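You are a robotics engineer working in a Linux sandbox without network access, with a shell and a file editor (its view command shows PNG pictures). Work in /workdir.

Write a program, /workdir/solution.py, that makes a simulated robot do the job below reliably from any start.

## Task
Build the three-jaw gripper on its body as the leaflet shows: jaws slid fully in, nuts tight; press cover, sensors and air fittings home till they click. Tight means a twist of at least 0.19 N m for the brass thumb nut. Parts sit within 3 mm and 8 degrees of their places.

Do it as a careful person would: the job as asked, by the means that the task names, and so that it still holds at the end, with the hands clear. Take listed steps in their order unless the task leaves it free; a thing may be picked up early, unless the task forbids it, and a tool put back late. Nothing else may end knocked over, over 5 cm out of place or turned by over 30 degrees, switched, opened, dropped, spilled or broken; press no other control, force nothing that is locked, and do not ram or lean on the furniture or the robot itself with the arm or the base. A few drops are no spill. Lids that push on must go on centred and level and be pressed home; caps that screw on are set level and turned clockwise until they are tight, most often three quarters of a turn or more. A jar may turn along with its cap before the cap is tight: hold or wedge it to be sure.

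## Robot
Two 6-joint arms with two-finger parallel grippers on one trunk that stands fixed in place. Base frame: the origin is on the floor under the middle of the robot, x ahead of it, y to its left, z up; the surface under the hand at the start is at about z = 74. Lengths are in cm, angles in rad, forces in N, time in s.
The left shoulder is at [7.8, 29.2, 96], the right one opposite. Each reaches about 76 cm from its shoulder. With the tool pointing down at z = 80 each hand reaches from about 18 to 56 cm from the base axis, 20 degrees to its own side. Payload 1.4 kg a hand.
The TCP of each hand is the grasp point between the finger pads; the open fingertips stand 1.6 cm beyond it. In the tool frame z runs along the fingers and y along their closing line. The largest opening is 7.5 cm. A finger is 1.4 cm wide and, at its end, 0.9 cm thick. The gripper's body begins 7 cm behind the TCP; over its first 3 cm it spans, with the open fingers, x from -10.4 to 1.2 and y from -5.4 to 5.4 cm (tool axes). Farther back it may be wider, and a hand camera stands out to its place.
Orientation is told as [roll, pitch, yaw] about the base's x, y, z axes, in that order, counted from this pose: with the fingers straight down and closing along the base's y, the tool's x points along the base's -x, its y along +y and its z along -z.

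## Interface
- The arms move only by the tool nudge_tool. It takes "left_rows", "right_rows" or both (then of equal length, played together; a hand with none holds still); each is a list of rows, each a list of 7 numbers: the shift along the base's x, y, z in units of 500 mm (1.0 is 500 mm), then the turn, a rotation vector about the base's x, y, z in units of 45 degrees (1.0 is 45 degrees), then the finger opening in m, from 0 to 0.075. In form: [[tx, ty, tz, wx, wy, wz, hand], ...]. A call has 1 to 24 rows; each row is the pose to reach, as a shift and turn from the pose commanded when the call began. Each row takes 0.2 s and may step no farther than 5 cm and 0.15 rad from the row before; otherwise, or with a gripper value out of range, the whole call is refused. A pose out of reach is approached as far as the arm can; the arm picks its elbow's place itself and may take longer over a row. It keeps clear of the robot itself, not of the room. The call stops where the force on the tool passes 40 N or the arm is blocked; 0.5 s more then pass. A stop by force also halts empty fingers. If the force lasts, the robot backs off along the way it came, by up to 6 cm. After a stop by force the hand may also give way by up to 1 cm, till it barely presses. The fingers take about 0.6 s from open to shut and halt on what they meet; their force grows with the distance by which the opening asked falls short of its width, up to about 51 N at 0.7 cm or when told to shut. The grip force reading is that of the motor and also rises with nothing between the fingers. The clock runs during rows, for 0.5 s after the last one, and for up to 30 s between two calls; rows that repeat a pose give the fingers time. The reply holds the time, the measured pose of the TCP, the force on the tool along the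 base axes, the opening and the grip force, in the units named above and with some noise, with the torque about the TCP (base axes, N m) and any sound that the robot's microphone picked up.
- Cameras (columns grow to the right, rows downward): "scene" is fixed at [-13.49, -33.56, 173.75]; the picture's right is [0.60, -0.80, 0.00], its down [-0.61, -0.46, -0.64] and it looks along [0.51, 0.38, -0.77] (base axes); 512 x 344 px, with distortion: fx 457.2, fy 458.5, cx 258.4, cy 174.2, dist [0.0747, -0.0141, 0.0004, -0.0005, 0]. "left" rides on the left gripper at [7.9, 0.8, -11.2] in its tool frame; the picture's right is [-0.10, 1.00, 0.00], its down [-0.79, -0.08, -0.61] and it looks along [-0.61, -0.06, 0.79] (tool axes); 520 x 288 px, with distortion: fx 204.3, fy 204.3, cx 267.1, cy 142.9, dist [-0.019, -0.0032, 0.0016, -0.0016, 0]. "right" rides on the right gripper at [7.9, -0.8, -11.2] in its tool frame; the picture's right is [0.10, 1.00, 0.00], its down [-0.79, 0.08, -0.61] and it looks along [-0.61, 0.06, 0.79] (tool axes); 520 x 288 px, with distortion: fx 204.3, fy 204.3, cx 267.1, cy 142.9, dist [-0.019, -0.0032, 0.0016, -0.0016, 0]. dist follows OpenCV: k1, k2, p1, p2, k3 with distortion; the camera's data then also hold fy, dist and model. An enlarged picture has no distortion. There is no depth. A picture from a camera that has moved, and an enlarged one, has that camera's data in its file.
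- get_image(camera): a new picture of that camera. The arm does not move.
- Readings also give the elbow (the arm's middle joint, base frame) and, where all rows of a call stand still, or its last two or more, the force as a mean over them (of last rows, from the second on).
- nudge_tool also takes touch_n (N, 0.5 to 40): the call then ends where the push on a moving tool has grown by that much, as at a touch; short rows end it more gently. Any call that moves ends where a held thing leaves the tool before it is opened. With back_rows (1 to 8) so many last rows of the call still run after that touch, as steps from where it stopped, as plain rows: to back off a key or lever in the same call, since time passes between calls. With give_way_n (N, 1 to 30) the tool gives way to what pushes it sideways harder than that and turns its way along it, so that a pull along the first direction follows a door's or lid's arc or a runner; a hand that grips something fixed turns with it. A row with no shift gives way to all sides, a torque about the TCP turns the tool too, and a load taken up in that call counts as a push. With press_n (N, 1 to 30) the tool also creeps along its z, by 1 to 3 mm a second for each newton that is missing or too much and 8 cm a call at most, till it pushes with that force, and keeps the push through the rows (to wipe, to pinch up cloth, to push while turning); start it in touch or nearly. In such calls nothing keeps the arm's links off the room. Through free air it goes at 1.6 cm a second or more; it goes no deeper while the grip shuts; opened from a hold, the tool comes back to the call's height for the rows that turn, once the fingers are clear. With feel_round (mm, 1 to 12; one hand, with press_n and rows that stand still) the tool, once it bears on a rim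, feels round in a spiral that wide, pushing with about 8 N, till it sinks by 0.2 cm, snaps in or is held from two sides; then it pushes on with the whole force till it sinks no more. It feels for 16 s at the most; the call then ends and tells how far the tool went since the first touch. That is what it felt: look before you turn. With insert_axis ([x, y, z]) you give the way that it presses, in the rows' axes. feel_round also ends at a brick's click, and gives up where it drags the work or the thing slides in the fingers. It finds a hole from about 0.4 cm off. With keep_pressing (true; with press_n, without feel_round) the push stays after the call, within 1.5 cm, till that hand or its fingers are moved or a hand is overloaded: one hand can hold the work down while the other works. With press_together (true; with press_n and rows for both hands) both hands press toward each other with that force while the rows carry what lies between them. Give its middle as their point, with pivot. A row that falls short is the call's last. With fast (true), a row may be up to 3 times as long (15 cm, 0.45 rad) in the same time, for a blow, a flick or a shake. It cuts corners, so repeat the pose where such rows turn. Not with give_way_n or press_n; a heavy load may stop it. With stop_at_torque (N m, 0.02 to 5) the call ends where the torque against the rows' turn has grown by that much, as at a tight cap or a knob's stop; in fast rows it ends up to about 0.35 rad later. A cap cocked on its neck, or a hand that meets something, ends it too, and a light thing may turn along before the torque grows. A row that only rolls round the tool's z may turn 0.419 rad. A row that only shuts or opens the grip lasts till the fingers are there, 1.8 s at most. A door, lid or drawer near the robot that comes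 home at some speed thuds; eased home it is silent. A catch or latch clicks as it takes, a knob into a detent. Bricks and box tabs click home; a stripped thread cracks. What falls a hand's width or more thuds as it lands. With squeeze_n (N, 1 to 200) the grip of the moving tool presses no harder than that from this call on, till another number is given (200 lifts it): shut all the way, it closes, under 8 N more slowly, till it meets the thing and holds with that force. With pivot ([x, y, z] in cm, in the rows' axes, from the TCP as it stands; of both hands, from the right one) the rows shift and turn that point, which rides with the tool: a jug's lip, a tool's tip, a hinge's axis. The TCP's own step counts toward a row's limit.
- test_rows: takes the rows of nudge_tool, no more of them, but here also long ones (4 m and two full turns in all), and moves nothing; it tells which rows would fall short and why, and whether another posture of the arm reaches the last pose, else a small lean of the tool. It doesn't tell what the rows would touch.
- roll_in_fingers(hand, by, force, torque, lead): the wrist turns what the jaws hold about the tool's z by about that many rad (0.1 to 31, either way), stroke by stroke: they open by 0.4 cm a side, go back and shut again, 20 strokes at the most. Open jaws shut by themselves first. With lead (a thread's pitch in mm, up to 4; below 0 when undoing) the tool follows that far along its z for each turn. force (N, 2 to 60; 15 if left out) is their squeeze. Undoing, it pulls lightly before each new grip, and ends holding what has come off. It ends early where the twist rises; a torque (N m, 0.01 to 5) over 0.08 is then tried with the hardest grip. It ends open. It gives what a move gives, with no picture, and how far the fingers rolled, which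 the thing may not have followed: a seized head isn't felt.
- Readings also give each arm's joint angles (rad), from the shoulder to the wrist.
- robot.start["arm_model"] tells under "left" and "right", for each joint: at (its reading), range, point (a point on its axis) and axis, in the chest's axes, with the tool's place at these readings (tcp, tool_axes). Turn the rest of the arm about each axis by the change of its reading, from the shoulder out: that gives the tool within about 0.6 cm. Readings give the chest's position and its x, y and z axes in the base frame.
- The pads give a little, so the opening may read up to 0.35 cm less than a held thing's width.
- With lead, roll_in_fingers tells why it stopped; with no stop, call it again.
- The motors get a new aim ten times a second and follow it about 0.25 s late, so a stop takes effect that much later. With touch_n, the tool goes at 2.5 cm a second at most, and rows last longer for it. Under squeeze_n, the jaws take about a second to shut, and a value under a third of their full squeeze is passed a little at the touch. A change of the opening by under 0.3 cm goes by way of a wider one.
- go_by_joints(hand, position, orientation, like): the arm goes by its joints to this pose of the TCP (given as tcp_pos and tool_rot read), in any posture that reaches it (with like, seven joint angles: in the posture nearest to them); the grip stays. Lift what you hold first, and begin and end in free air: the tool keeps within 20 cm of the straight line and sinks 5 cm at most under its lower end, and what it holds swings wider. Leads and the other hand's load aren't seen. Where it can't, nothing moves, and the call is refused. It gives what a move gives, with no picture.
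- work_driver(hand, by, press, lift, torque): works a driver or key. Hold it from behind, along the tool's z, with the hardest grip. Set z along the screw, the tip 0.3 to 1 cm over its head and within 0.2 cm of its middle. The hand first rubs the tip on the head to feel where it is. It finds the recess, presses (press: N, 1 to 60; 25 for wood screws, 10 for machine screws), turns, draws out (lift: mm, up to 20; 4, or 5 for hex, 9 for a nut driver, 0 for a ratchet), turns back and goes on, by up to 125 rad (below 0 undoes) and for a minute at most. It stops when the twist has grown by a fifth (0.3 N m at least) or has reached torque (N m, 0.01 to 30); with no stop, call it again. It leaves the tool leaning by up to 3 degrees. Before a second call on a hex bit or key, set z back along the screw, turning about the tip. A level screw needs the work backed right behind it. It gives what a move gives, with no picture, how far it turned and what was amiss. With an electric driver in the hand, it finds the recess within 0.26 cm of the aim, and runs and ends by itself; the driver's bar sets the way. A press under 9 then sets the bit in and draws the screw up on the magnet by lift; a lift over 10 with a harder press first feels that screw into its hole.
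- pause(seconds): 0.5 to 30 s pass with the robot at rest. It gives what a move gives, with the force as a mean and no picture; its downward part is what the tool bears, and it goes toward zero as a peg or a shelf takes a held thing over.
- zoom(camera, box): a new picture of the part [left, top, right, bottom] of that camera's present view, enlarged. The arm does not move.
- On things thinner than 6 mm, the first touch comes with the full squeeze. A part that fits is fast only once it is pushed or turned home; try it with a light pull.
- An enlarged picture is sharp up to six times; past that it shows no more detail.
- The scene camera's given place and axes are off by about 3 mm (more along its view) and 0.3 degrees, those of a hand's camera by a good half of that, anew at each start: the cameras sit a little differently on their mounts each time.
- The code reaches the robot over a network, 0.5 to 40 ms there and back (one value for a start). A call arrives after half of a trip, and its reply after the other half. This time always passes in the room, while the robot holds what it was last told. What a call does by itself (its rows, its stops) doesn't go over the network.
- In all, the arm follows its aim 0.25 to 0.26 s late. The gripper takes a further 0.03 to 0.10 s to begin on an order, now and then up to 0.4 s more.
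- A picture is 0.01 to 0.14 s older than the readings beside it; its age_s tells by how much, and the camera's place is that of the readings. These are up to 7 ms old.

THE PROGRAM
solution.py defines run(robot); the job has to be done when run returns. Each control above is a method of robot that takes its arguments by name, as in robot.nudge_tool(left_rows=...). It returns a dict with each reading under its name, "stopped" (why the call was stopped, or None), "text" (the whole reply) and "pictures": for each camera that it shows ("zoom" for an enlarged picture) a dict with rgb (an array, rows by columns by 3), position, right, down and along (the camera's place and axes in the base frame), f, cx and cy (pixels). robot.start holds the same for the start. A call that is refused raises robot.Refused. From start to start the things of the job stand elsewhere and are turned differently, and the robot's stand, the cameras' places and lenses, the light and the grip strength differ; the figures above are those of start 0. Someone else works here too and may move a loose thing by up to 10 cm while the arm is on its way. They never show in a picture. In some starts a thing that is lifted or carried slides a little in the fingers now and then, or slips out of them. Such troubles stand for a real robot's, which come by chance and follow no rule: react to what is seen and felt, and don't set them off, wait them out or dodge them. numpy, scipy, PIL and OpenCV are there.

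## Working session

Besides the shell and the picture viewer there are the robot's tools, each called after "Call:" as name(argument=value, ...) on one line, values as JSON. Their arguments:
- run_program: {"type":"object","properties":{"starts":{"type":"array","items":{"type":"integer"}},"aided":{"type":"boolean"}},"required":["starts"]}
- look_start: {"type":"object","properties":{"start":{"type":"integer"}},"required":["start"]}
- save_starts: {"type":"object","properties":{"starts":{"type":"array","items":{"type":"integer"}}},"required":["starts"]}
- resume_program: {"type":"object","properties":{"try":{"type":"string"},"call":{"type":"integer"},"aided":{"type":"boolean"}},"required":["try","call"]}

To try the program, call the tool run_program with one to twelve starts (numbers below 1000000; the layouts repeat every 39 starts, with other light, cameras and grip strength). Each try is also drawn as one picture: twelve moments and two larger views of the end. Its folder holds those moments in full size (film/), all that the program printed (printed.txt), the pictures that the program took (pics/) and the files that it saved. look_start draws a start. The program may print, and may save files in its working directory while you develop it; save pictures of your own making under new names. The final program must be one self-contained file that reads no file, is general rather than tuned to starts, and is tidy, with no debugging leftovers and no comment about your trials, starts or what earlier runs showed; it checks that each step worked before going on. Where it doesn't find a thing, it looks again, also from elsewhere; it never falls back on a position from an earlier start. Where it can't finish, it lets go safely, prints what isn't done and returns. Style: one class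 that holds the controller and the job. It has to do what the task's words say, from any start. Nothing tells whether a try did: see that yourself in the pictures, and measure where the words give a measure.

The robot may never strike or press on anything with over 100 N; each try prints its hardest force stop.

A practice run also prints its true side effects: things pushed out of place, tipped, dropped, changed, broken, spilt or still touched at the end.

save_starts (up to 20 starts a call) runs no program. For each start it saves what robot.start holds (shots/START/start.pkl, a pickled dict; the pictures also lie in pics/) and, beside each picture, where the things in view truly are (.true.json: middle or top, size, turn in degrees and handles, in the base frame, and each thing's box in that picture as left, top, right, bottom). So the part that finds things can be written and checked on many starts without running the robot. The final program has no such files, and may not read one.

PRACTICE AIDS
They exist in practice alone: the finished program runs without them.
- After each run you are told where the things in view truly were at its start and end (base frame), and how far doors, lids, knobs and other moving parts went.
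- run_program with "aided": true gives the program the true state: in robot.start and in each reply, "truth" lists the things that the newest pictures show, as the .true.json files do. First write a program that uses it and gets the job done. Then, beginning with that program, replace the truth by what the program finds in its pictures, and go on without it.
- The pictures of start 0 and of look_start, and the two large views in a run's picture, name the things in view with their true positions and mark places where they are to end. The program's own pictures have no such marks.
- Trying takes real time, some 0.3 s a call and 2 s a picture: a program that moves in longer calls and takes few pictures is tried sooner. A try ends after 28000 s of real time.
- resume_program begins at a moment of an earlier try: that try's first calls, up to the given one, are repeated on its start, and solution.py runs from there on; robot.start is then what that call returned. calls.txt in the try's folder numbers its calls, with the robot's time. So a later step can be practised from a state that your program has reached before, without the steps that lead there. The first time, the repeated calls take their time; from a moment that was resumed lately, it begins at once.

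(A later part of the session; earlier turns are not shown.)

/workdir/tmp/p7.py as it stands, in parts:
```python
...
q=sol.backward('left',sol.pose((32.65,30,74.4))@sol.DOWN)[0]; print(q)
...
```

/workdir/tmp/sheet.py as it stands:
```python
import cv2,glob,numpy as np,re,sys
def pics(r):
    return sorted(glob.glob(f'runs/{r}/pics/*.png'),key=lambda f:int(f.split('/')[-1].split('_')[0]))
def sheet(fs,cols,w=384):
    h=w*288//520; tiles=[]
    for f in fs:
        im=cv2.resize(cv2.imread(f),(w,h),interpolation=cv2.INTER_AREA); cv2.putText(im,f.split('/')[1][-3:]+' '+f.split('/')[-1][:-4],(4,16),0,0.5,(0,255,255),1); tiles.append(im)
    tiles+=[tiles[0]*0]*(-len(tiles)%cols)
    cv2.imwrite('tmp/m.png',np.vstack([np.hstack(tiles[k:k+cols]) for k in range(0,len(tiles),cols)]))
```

View /workdir/tmp/m1.png

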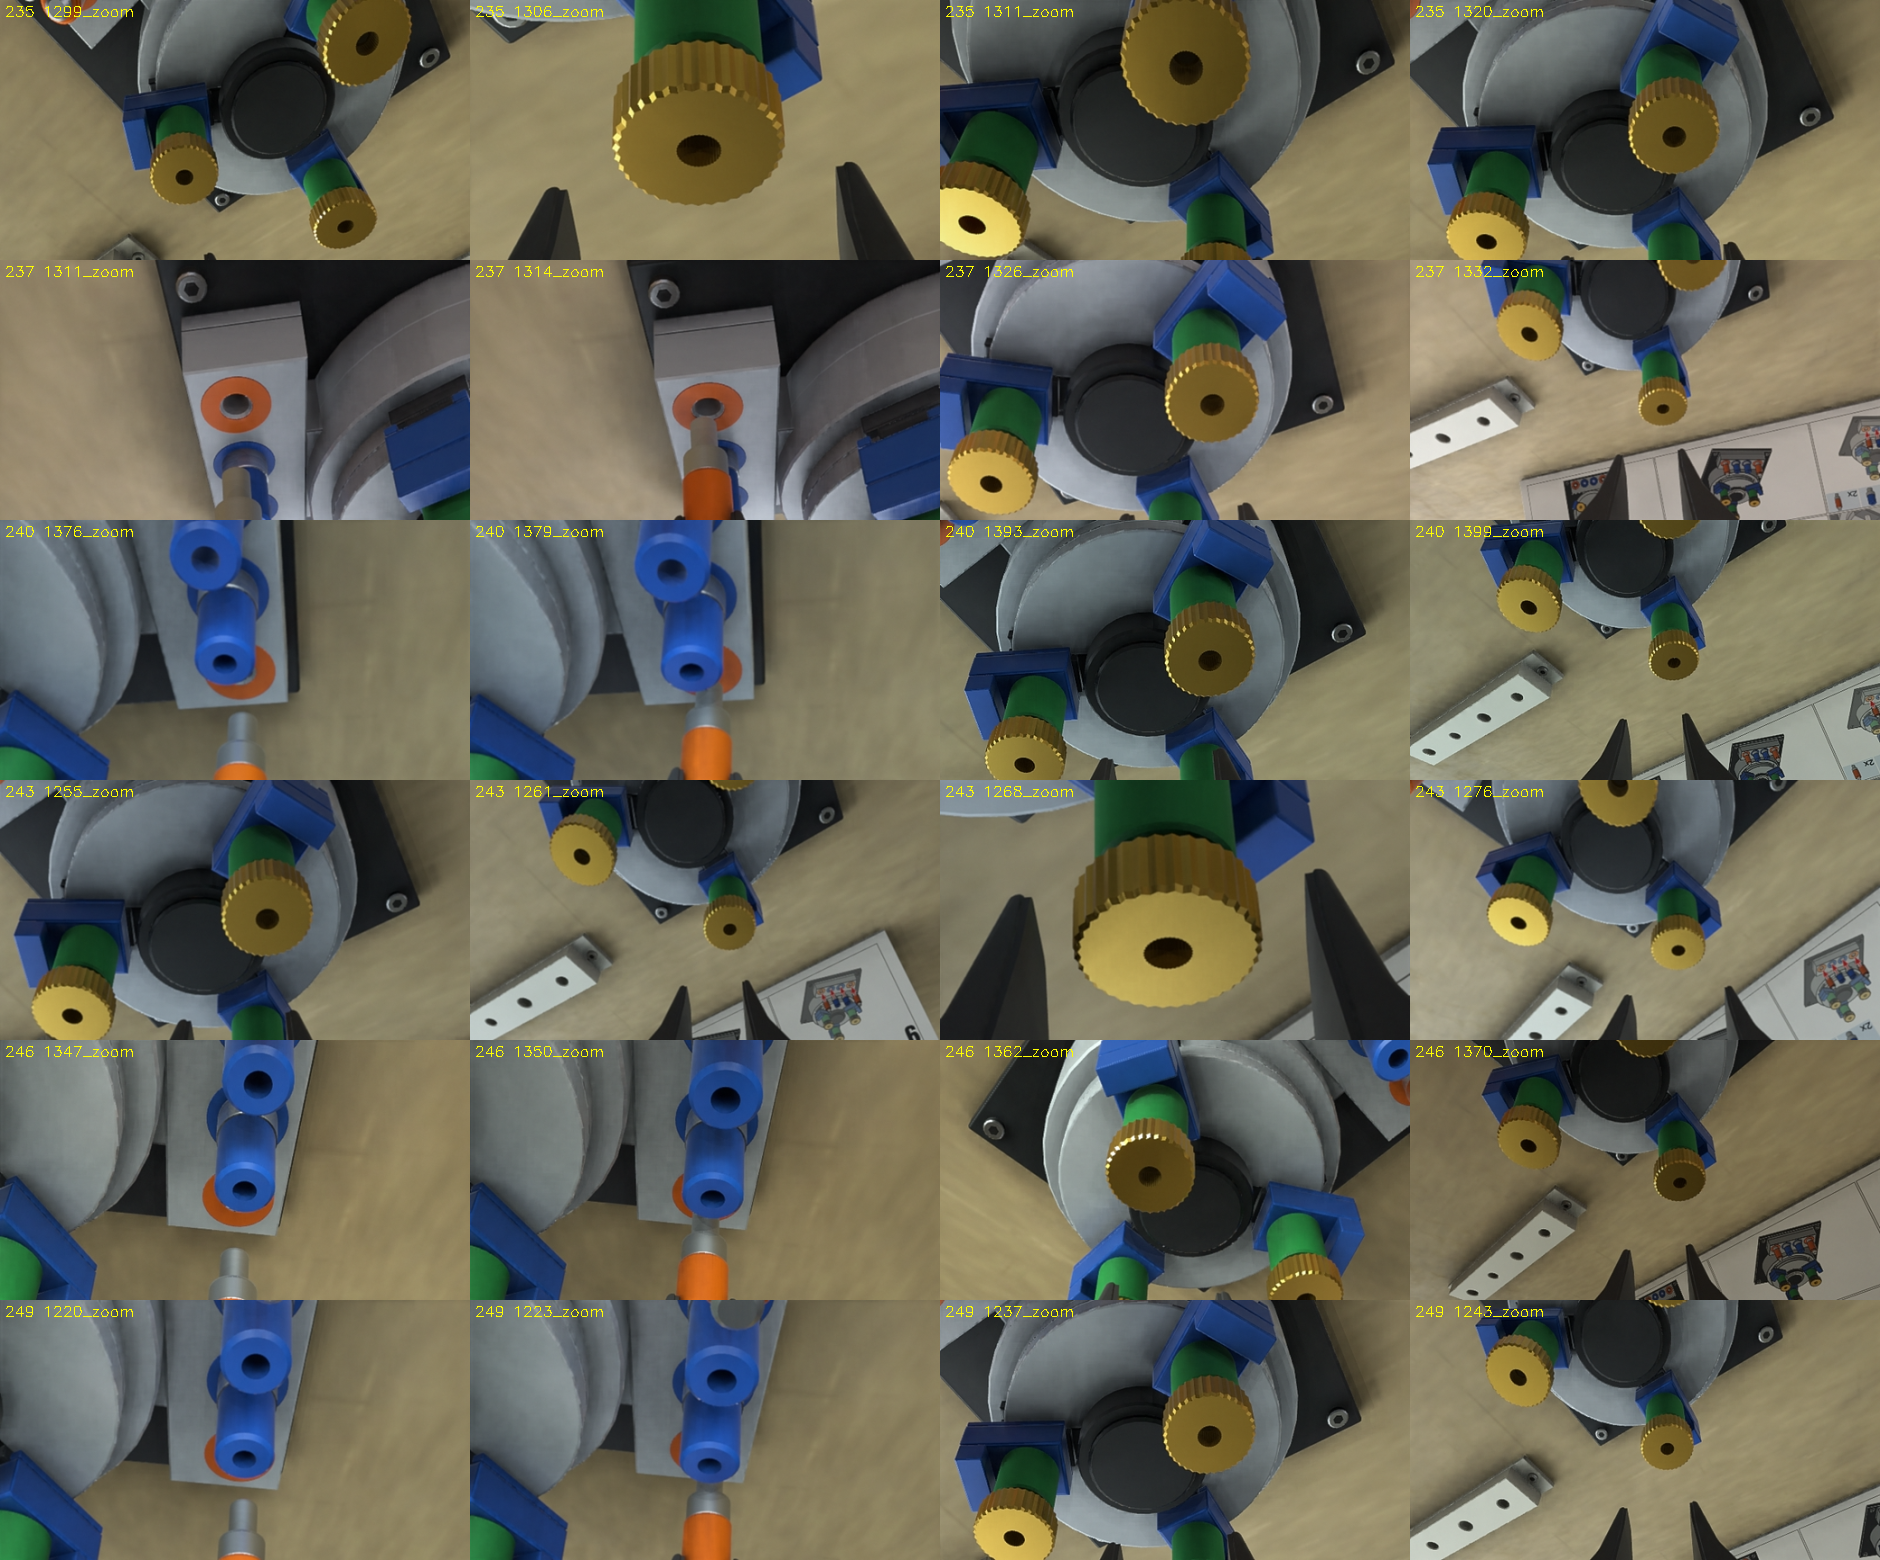

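View /workdir/tmp/m.png

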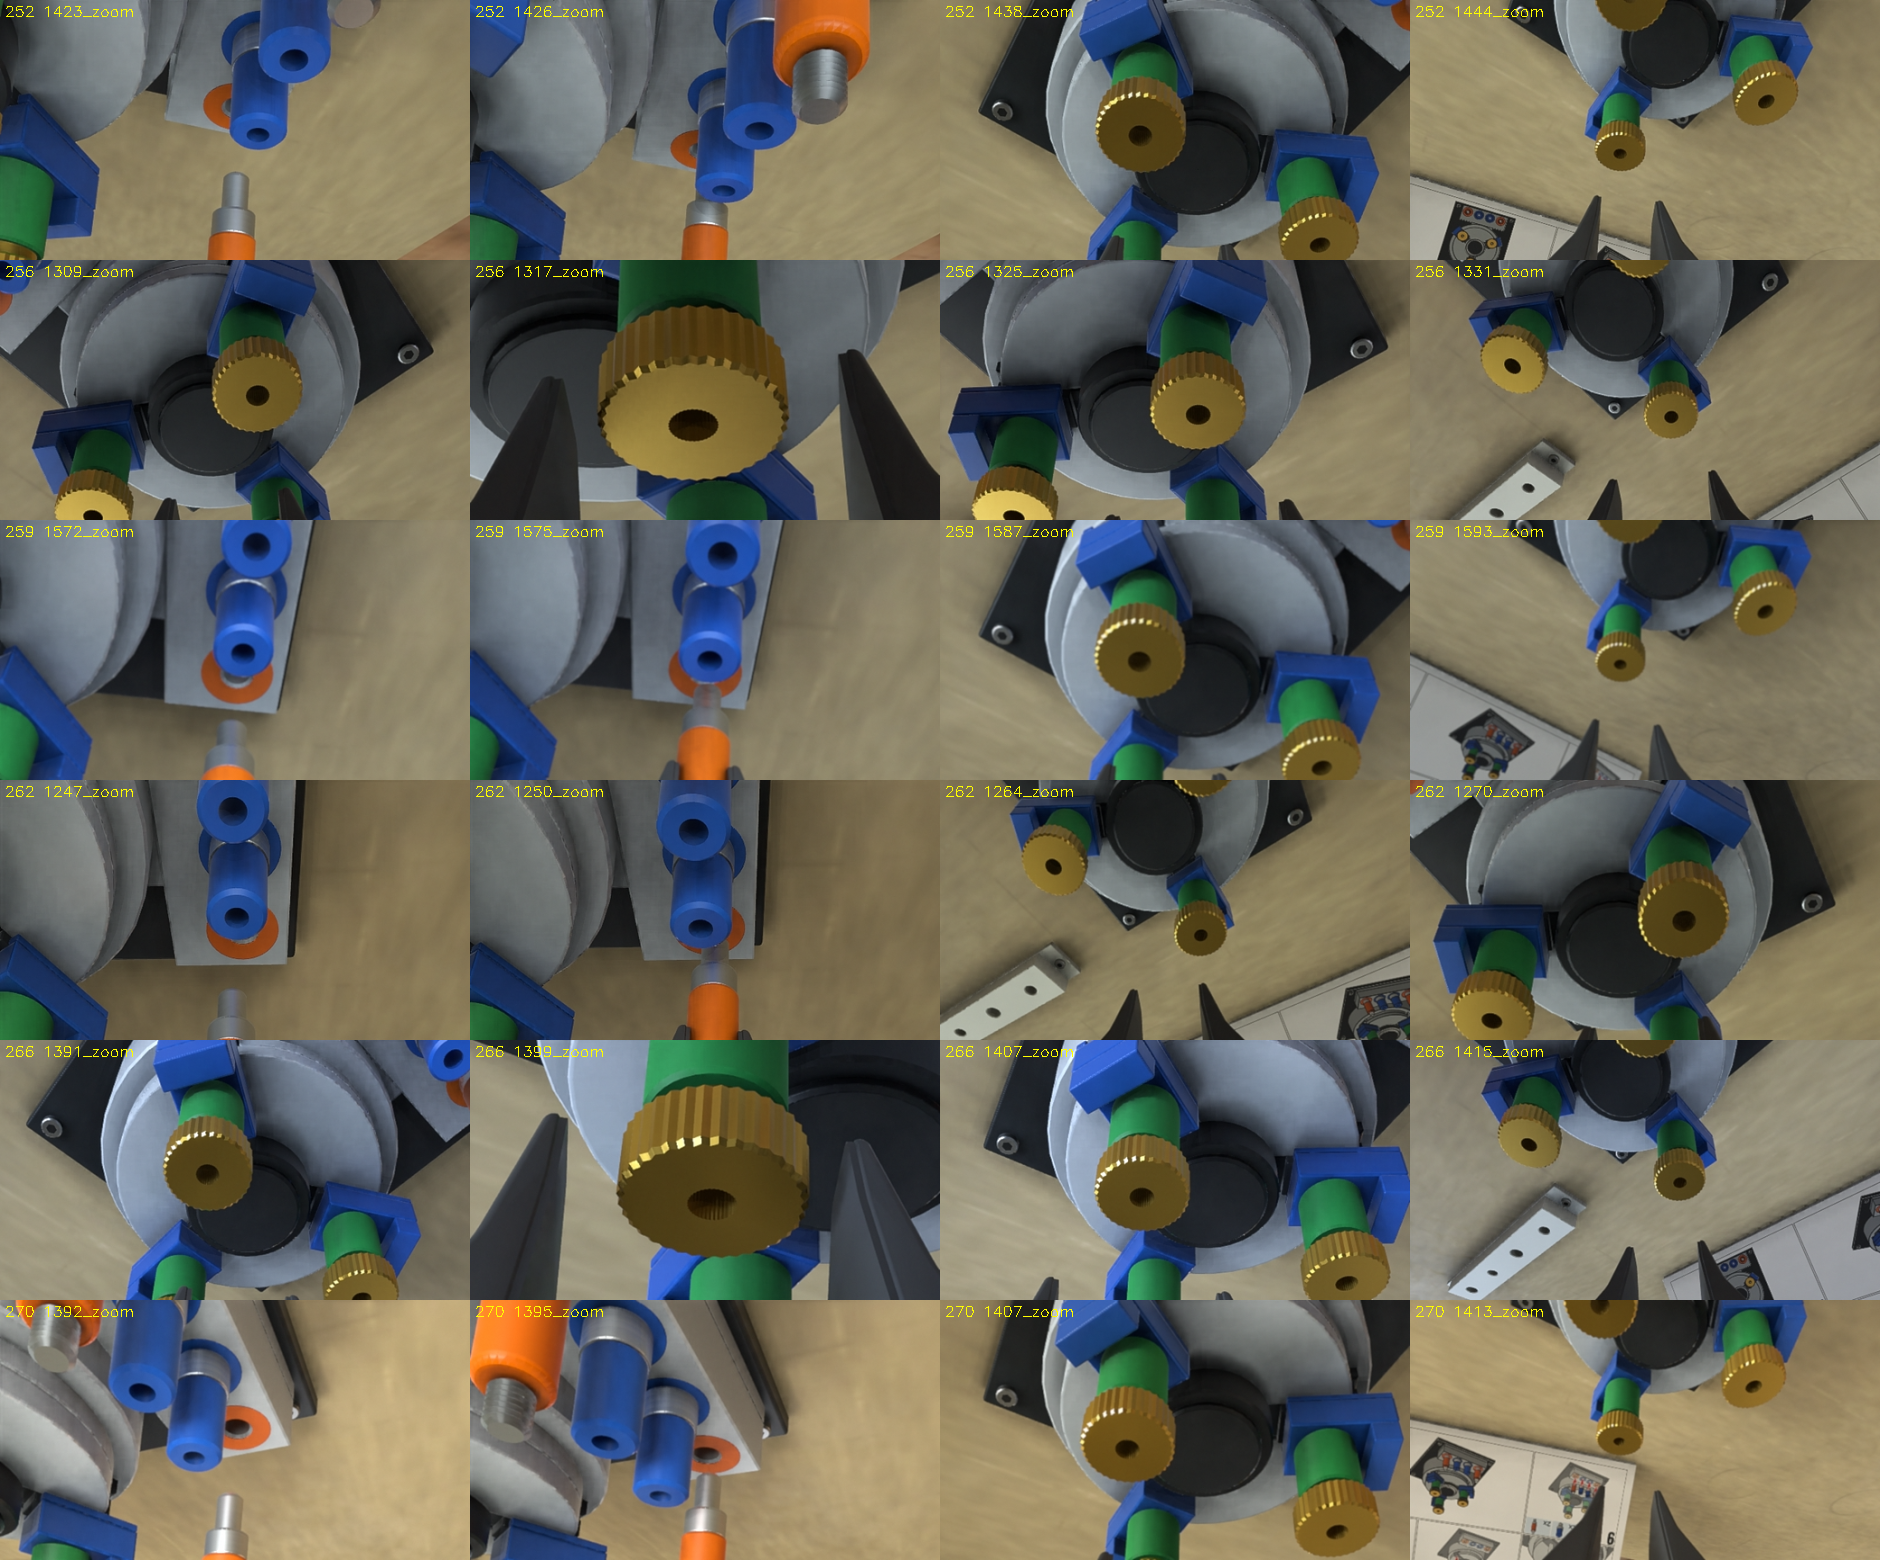

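```bash
cd /workdir; head -3 runs/051_start237/calls.txt | cut -c1-200; grep -n -i -E "stop|block" runs/051_start237/calls.txt | cut -c1-200 | head; python3 - <<'EOF'
import sys; sys.path.insert(0,'tmp')
from sheet import *
def orange(f):
    im=cv2.imread(f).astype(int); b,g,r=im[...,0],im[...,1],im[...,2]
    return ((r>140)&(r>1.9*g)&(r>3*b)).mean()
fs=[]
for s in (235,243,252):
    p=[f for f in pics(f'051_start{s}')[-26:] if orange(f)>0.012]
    fs+=p[-3:] if s!=252 else [pics(f'051_start{s}')[-4]]+p[-3:-1]
sheet(fs,3,520)
EOF
```

```text
1 2.8 s nudge_tool
2 3.5 s go_by_joints
3 6.7 s nudge_tool
```

View /workdir/tmp/m.png

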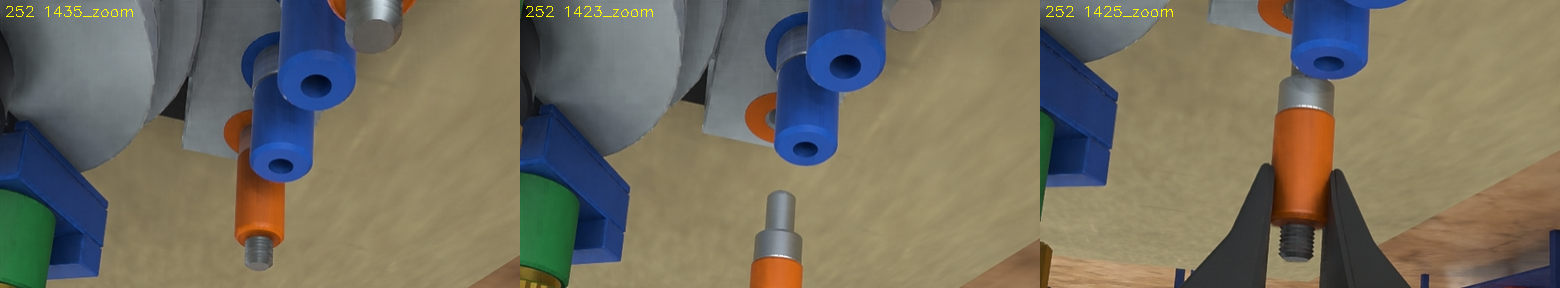

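```bash
cd /workdir; python3 - <<'EOF'
import sys; sys.path.insert(0,'tmp')
from sheet import *
fs=[]
for s,ks in ((235,(-13,-12,-11,-10)),(243,(-11,-10,-9,-8)),(240,(-8,-6,-4,-4)),(246,(-8,-6,-4,-4))):
    p=pics(f'051_start{s}'); fs+=[p[k] for k in ks]
sheet(fs,4,420)
EOF
cp tmp/m.png tmp/m1.png; python3 - <<'EOF'
import sys; sys.path.insert(0,'tmp')
from sheet import *
p=pics('051_start237'); w=[f for f in p if 'zoom' not in f]; print(len(p),[f.split('/')[-1][:-4] for f in w])
EOF
sed -n 1,400p src/e_robot.py | grep -n -A32 "def travel"
```

```text
336 ['000_scene', '000_left', '000_right', '006_scene', '011_left', '012_left', '029_left', '035_right', '036_right', '052_right', '056_right', '071_right', '077_right', '083_right', '090_right', '094_right', '098_right', '105_left', '113_left', '117_left', '124_left', '127_left', '134_left', '166_left', '199_left', '236_left', '275_left', '293_left', '305_left', '346_left', '378_left', '410_left', '441_left', '479_left', '513_right', '548_left', '579_left', '752_left', '931_left', '1151_left', '1185_right', '1217_right', '1230_left', '1262_left', '1296_left']
176:    def travel(self, arm, X):
177-        """Rises, crosses over at a safe height and comes down to the pose."""
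178-        for other in self.arms:
179-            if other is not arm and not other.parked and X is not arm.home:
180-                self.park(other)
181-        here = forward(arm, arm.aim)
182-        things, best = self.things(), None
183-        for height in (TRAVEL_HEIGHT - 4, TRAVEL_HEIGHT, TRAVEL_HEIGHT + 4):
184-            A, B = [raised(arm, P, max(0.0, height - P[2, 3])) for P in (here, X)]
185-            qa, qb = attainable(arm, A), attainable(arm, B)
186-            middle = attainable(arm, pose(arm.base * (1, 1, 0) + (0, 0, 98))
187-                                @ about(2, (qa[0] + qb[0]) / 2) @ pose((36, 0, 0)) @ leaning(0, 0.3))
188-            for stops in ([qa, qb], [qa, middle, qb], [qa, np.r_[qa[0], middle[1:]], np.r_[qb[0], middle[1:]], qb]):
189-                over = np.vstack([np.linspace(a, b, 14) for a, b in zip(stops, stops[1:])])
190-                room = self.clearance(arm, forward(arm, over), arm.opening, things).min()
191-                merit = min(room, 2.0) - 0.1 * len(stops) - 0.01 * height
192-                if best is None or merit > best[0]:
193-                    best = merit, room, A, B, over
194-                if room > 2:
195-                    break
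196-            if best[1] > 2:
197-                break
198-        _, room, A, B, over = best
199-        down = attainable(arm, between(B, X, np.linspace(0, 1, 12)))
200-        rows = self.paced(arm, np.vstack([self.straight(arm, A), over, down]), 16 if arm.held else 21)
201-        arm.aim = down[-1]
202-        arm.load = np.zeros(6)
203-        self.play(arm, rows)
204-        self.restate(arm)
205-        if norm(arm.tool[:3, 3] - X[:3, 3]) > 3:
206-            arm.shunned.append(X)
207-            raise Trouble(f"the {arm.hand} arm does not get through")
208-
```

View /workdir/tmp/m1.png

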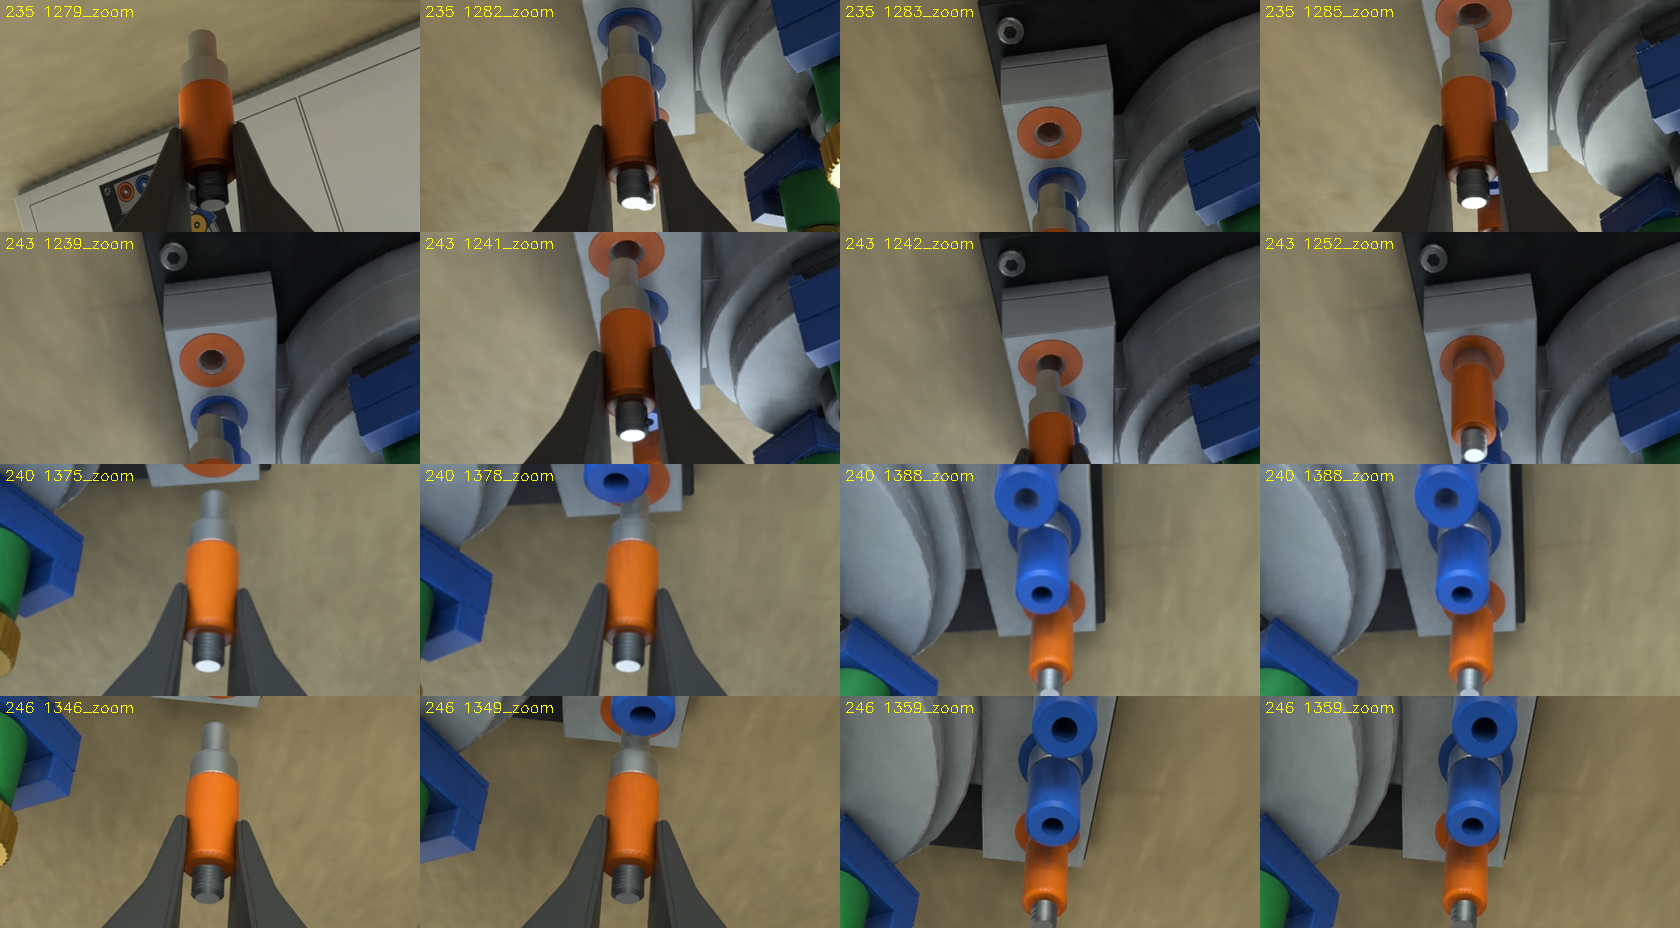

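```bash
cd /workdir; python3 - <<'EOF'
import sys; sys.path.insert(0,'tmp')
from sheet import *
n=lambda f:int(f.split('/')[-1].split('_')[0])
fs=[]
for s in (235,243):
    p=pics(f'051_start{s}'); w=[k for k,f in enumerate(p) if 'zoom' not in f]
    fs+=[p[w[-2]-1],p[w[-1]-4],p[w[-1]-2],p[w[-1]-1]]
p=pics('051_start237'); q=[f for f in p if 1183<=n(f)<=1232]; print([n(f) for f in q]); fs+=q[-16:]
sheet(fs,4,420)
EOF
sed -n 1135,1175p runs/051_start237/calls.txt | tr '\n' ';'
```

```text
[1185, 1186, 1187, 1191, 1195, 1198, 1201, 1202, 1204, 1205, 1217, 1218, 1230, 1231]
1135 1618.2 s go_by_joints;1136 1618.3 s zoom;1137 1618.7 s zoom;1138 1622.0 s nudge_tool;1139 1622.0 s zoom;1140 1622.5 s zoom;1141 1624.7 s nudge_tool;1142 1625.8 s nudge_tool;1143 1626.7 s nudge_tool;1144 1627.6 s nudge_tool;1145 1628.6 s nudge_tool;1146 1630.0 s nudge_tool;1147 1630.8 s nudge_tool;1148 1632.5 s nudge_tool;1149 1635.2 s nudge_tool;1150 1635.9 s go_by_joints;1151 1635.9 s get_image;1152 1636.1 s zoom;1153 1640.4 s nudge_tool;1154 1641.7 s nudge_tool;1155 1642.7 s nudge_tool;1156 1643.4 s nudge_tool;1157 1644.6 s nudge_tool;1158 1646.1 s nudge_tool;1159 1647.5 s nudge_tool;1160 1652.8 s nudge_tool;1161 1653.6 s go_by_joints;1162 1657.7 s nudge_tool;1163 1658.5 s go_by_joints;1164 1658.5 s get_image;1165 1658.8 s zoom;1166 1660.5 s nudge_tool;1167 1660.6 s test_rows;1168 1661.7 s nudge_tool;1169 1661.7 s zoom;1170 1662.8 s nudge_tool;1171 1665.6 s nudge_tool;1172 1665.6 s zoom;1173 1667.0 s nudge_tool;1174 1668.1 s nudge_tool;1175 1668.1 s zoom;
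```

View /workdir/tmp/m.png

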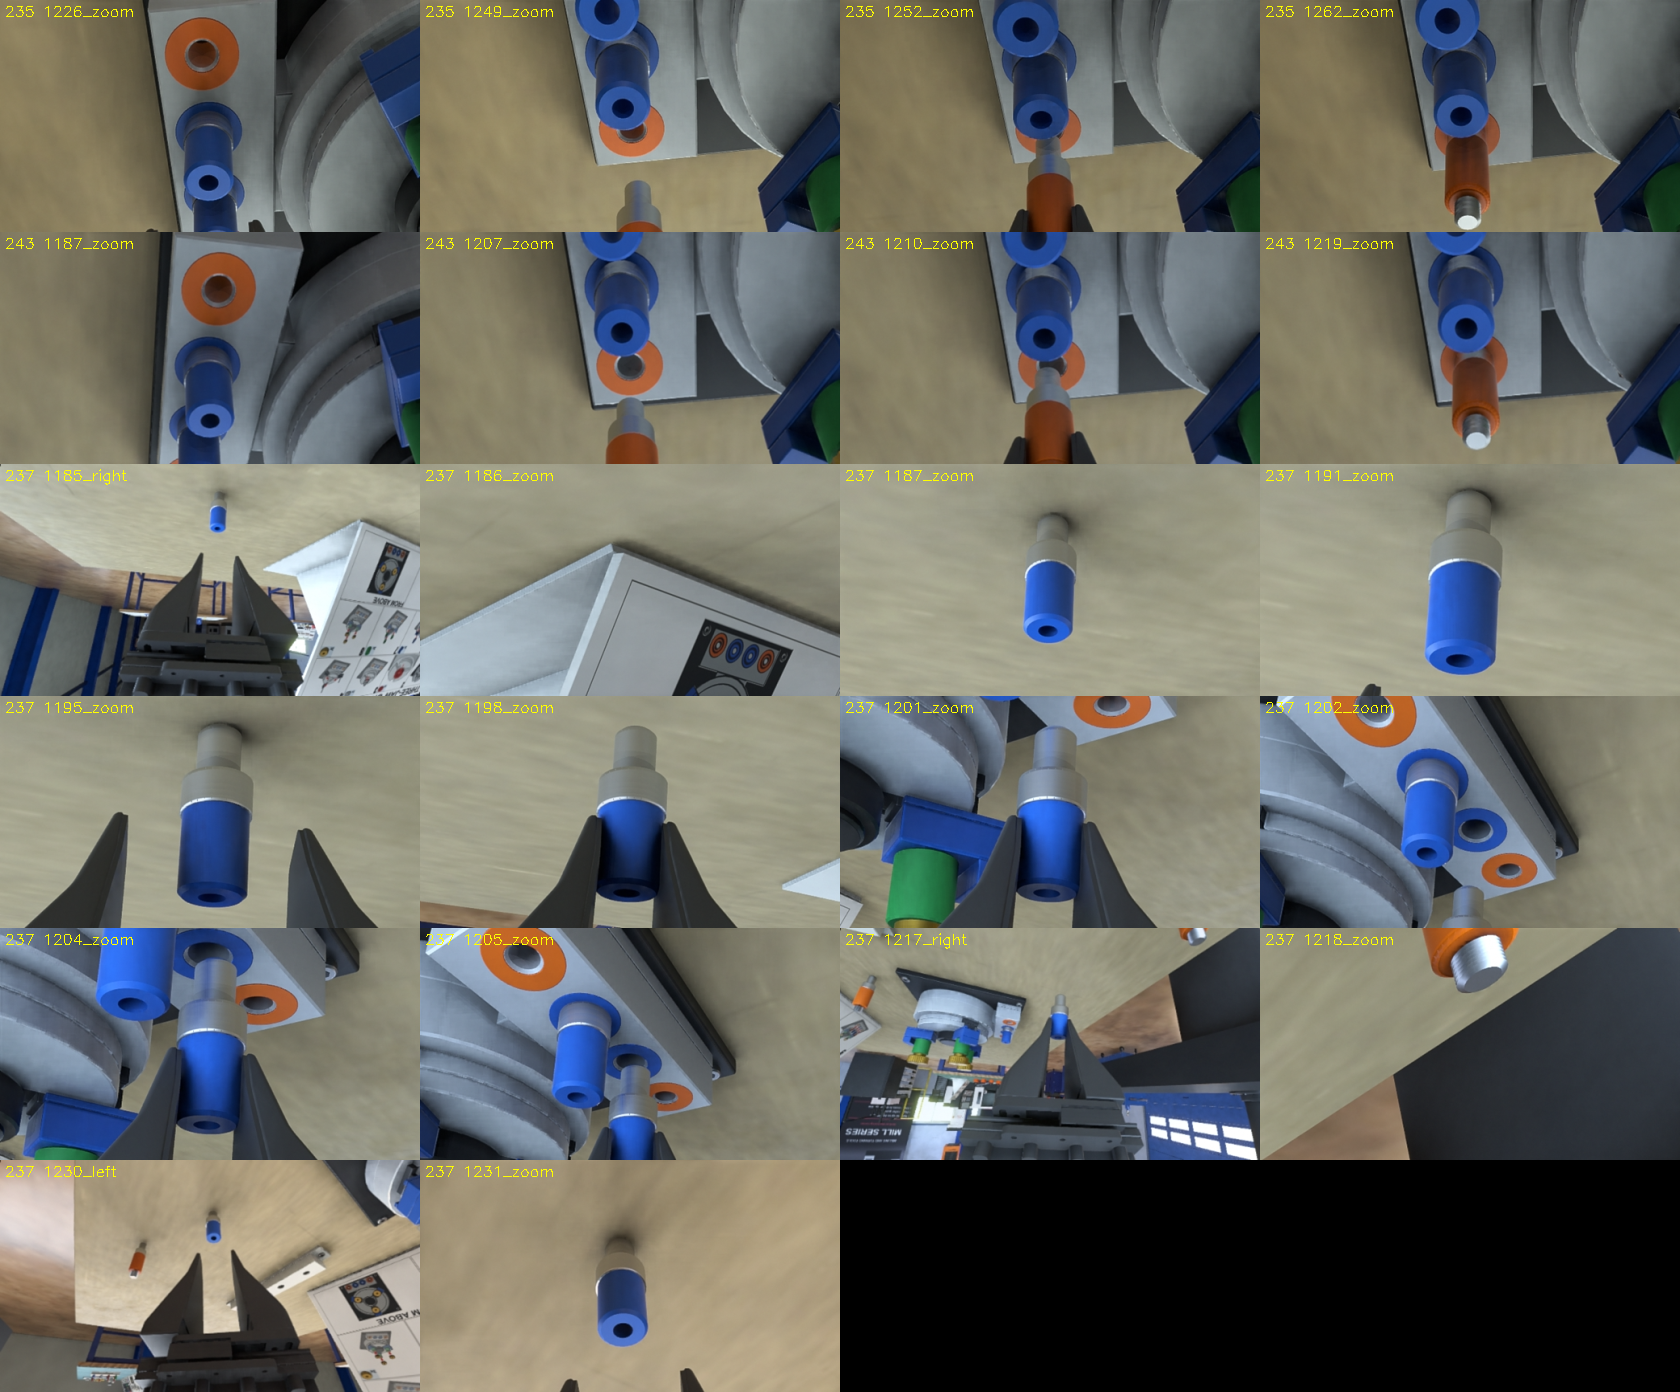

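```bash
cd /workdir; cmp solution.py runs/051_start270/solution.py && cmp solution.py tmp/release_051.py && echo same; grep -c "^class " solution.py; grep -n "^class " solution.py; grep -n -i -E "truth|pickle|open\(|imwrite|start [0-9]" solution.py; python3 - <<'EOF'
import sys; sys.path.insert(0,'tmp')
from sheet import *
n=lambda f:int(f.split('/')[-1].split('_')[0])
fs=[]
for s,a,b in ((256,215,360),(259,130,760)):
    p=[f for f in pics(f'051_start{s}') if 'zoom' not in f and a<=n(f)<=b]; print(s,len(p)); fs+=p
sheet(fs[:40],5,370)
EOF
```

```text
same
2
739:class Trouble(Exception):
769:class Assembly:
256 5
259 20
```

View /workdir/tmp/m.png

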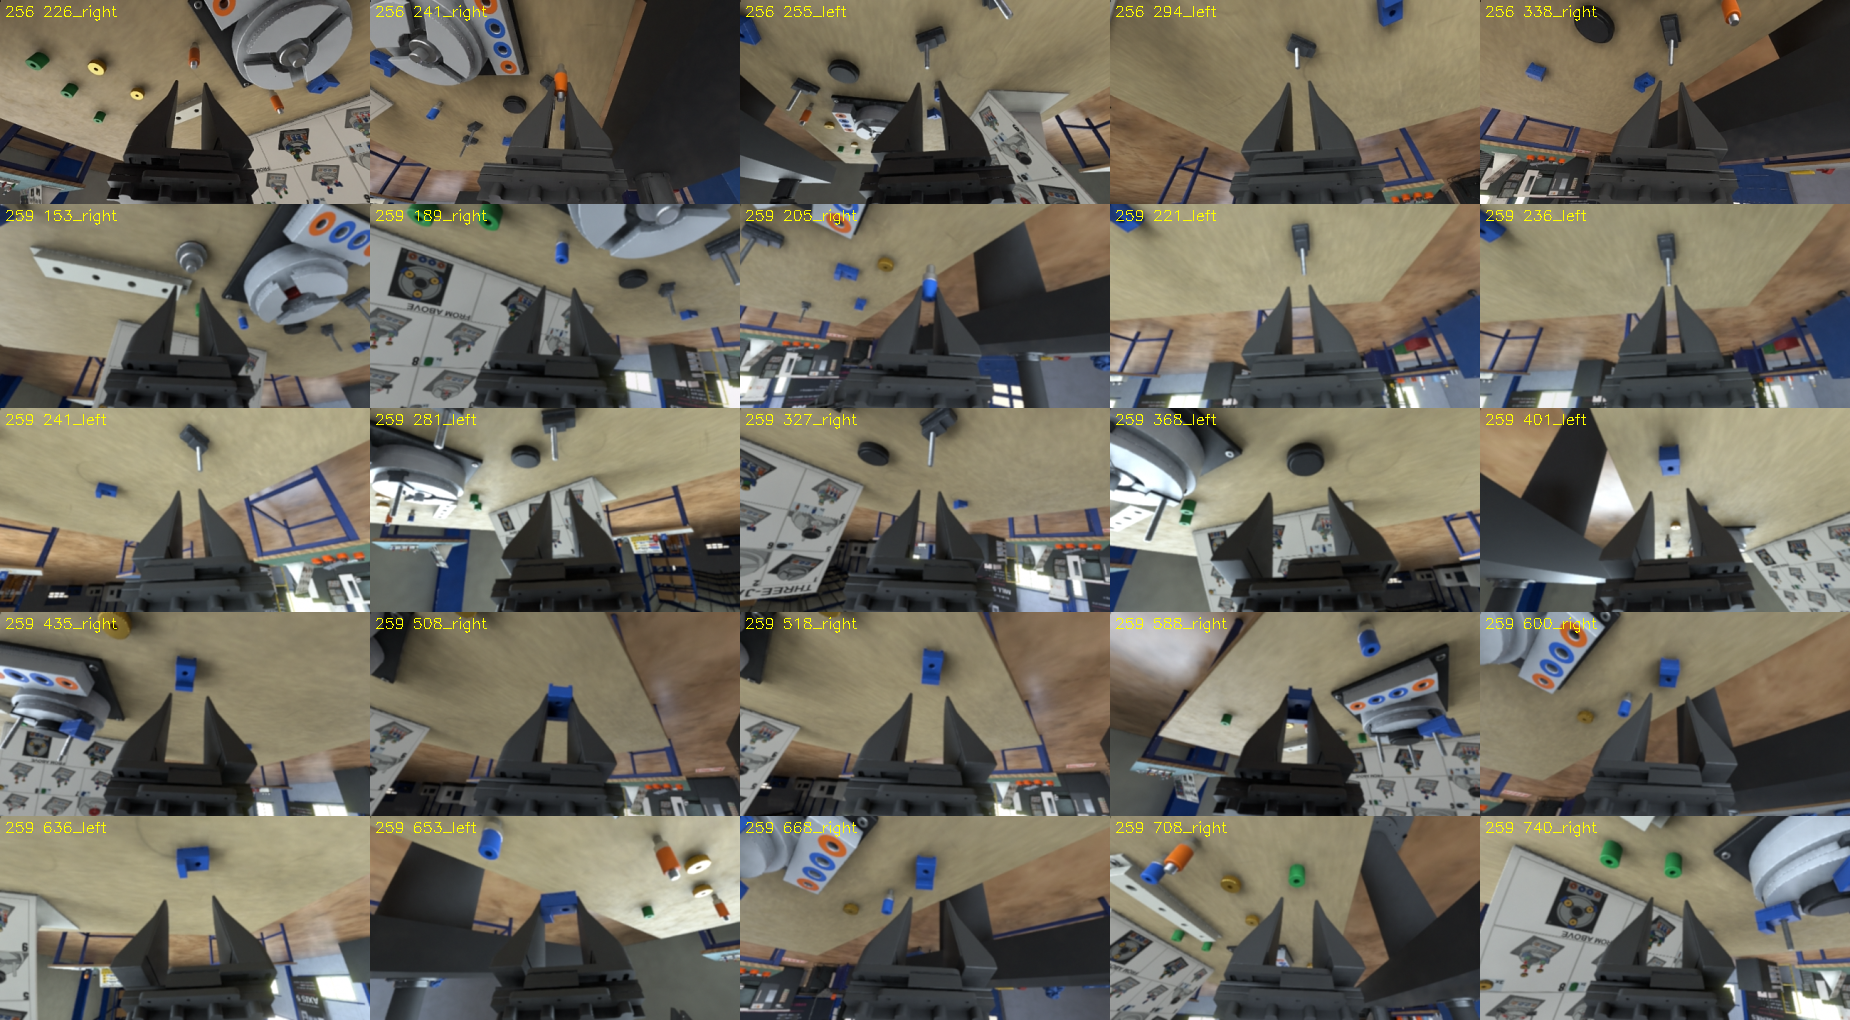

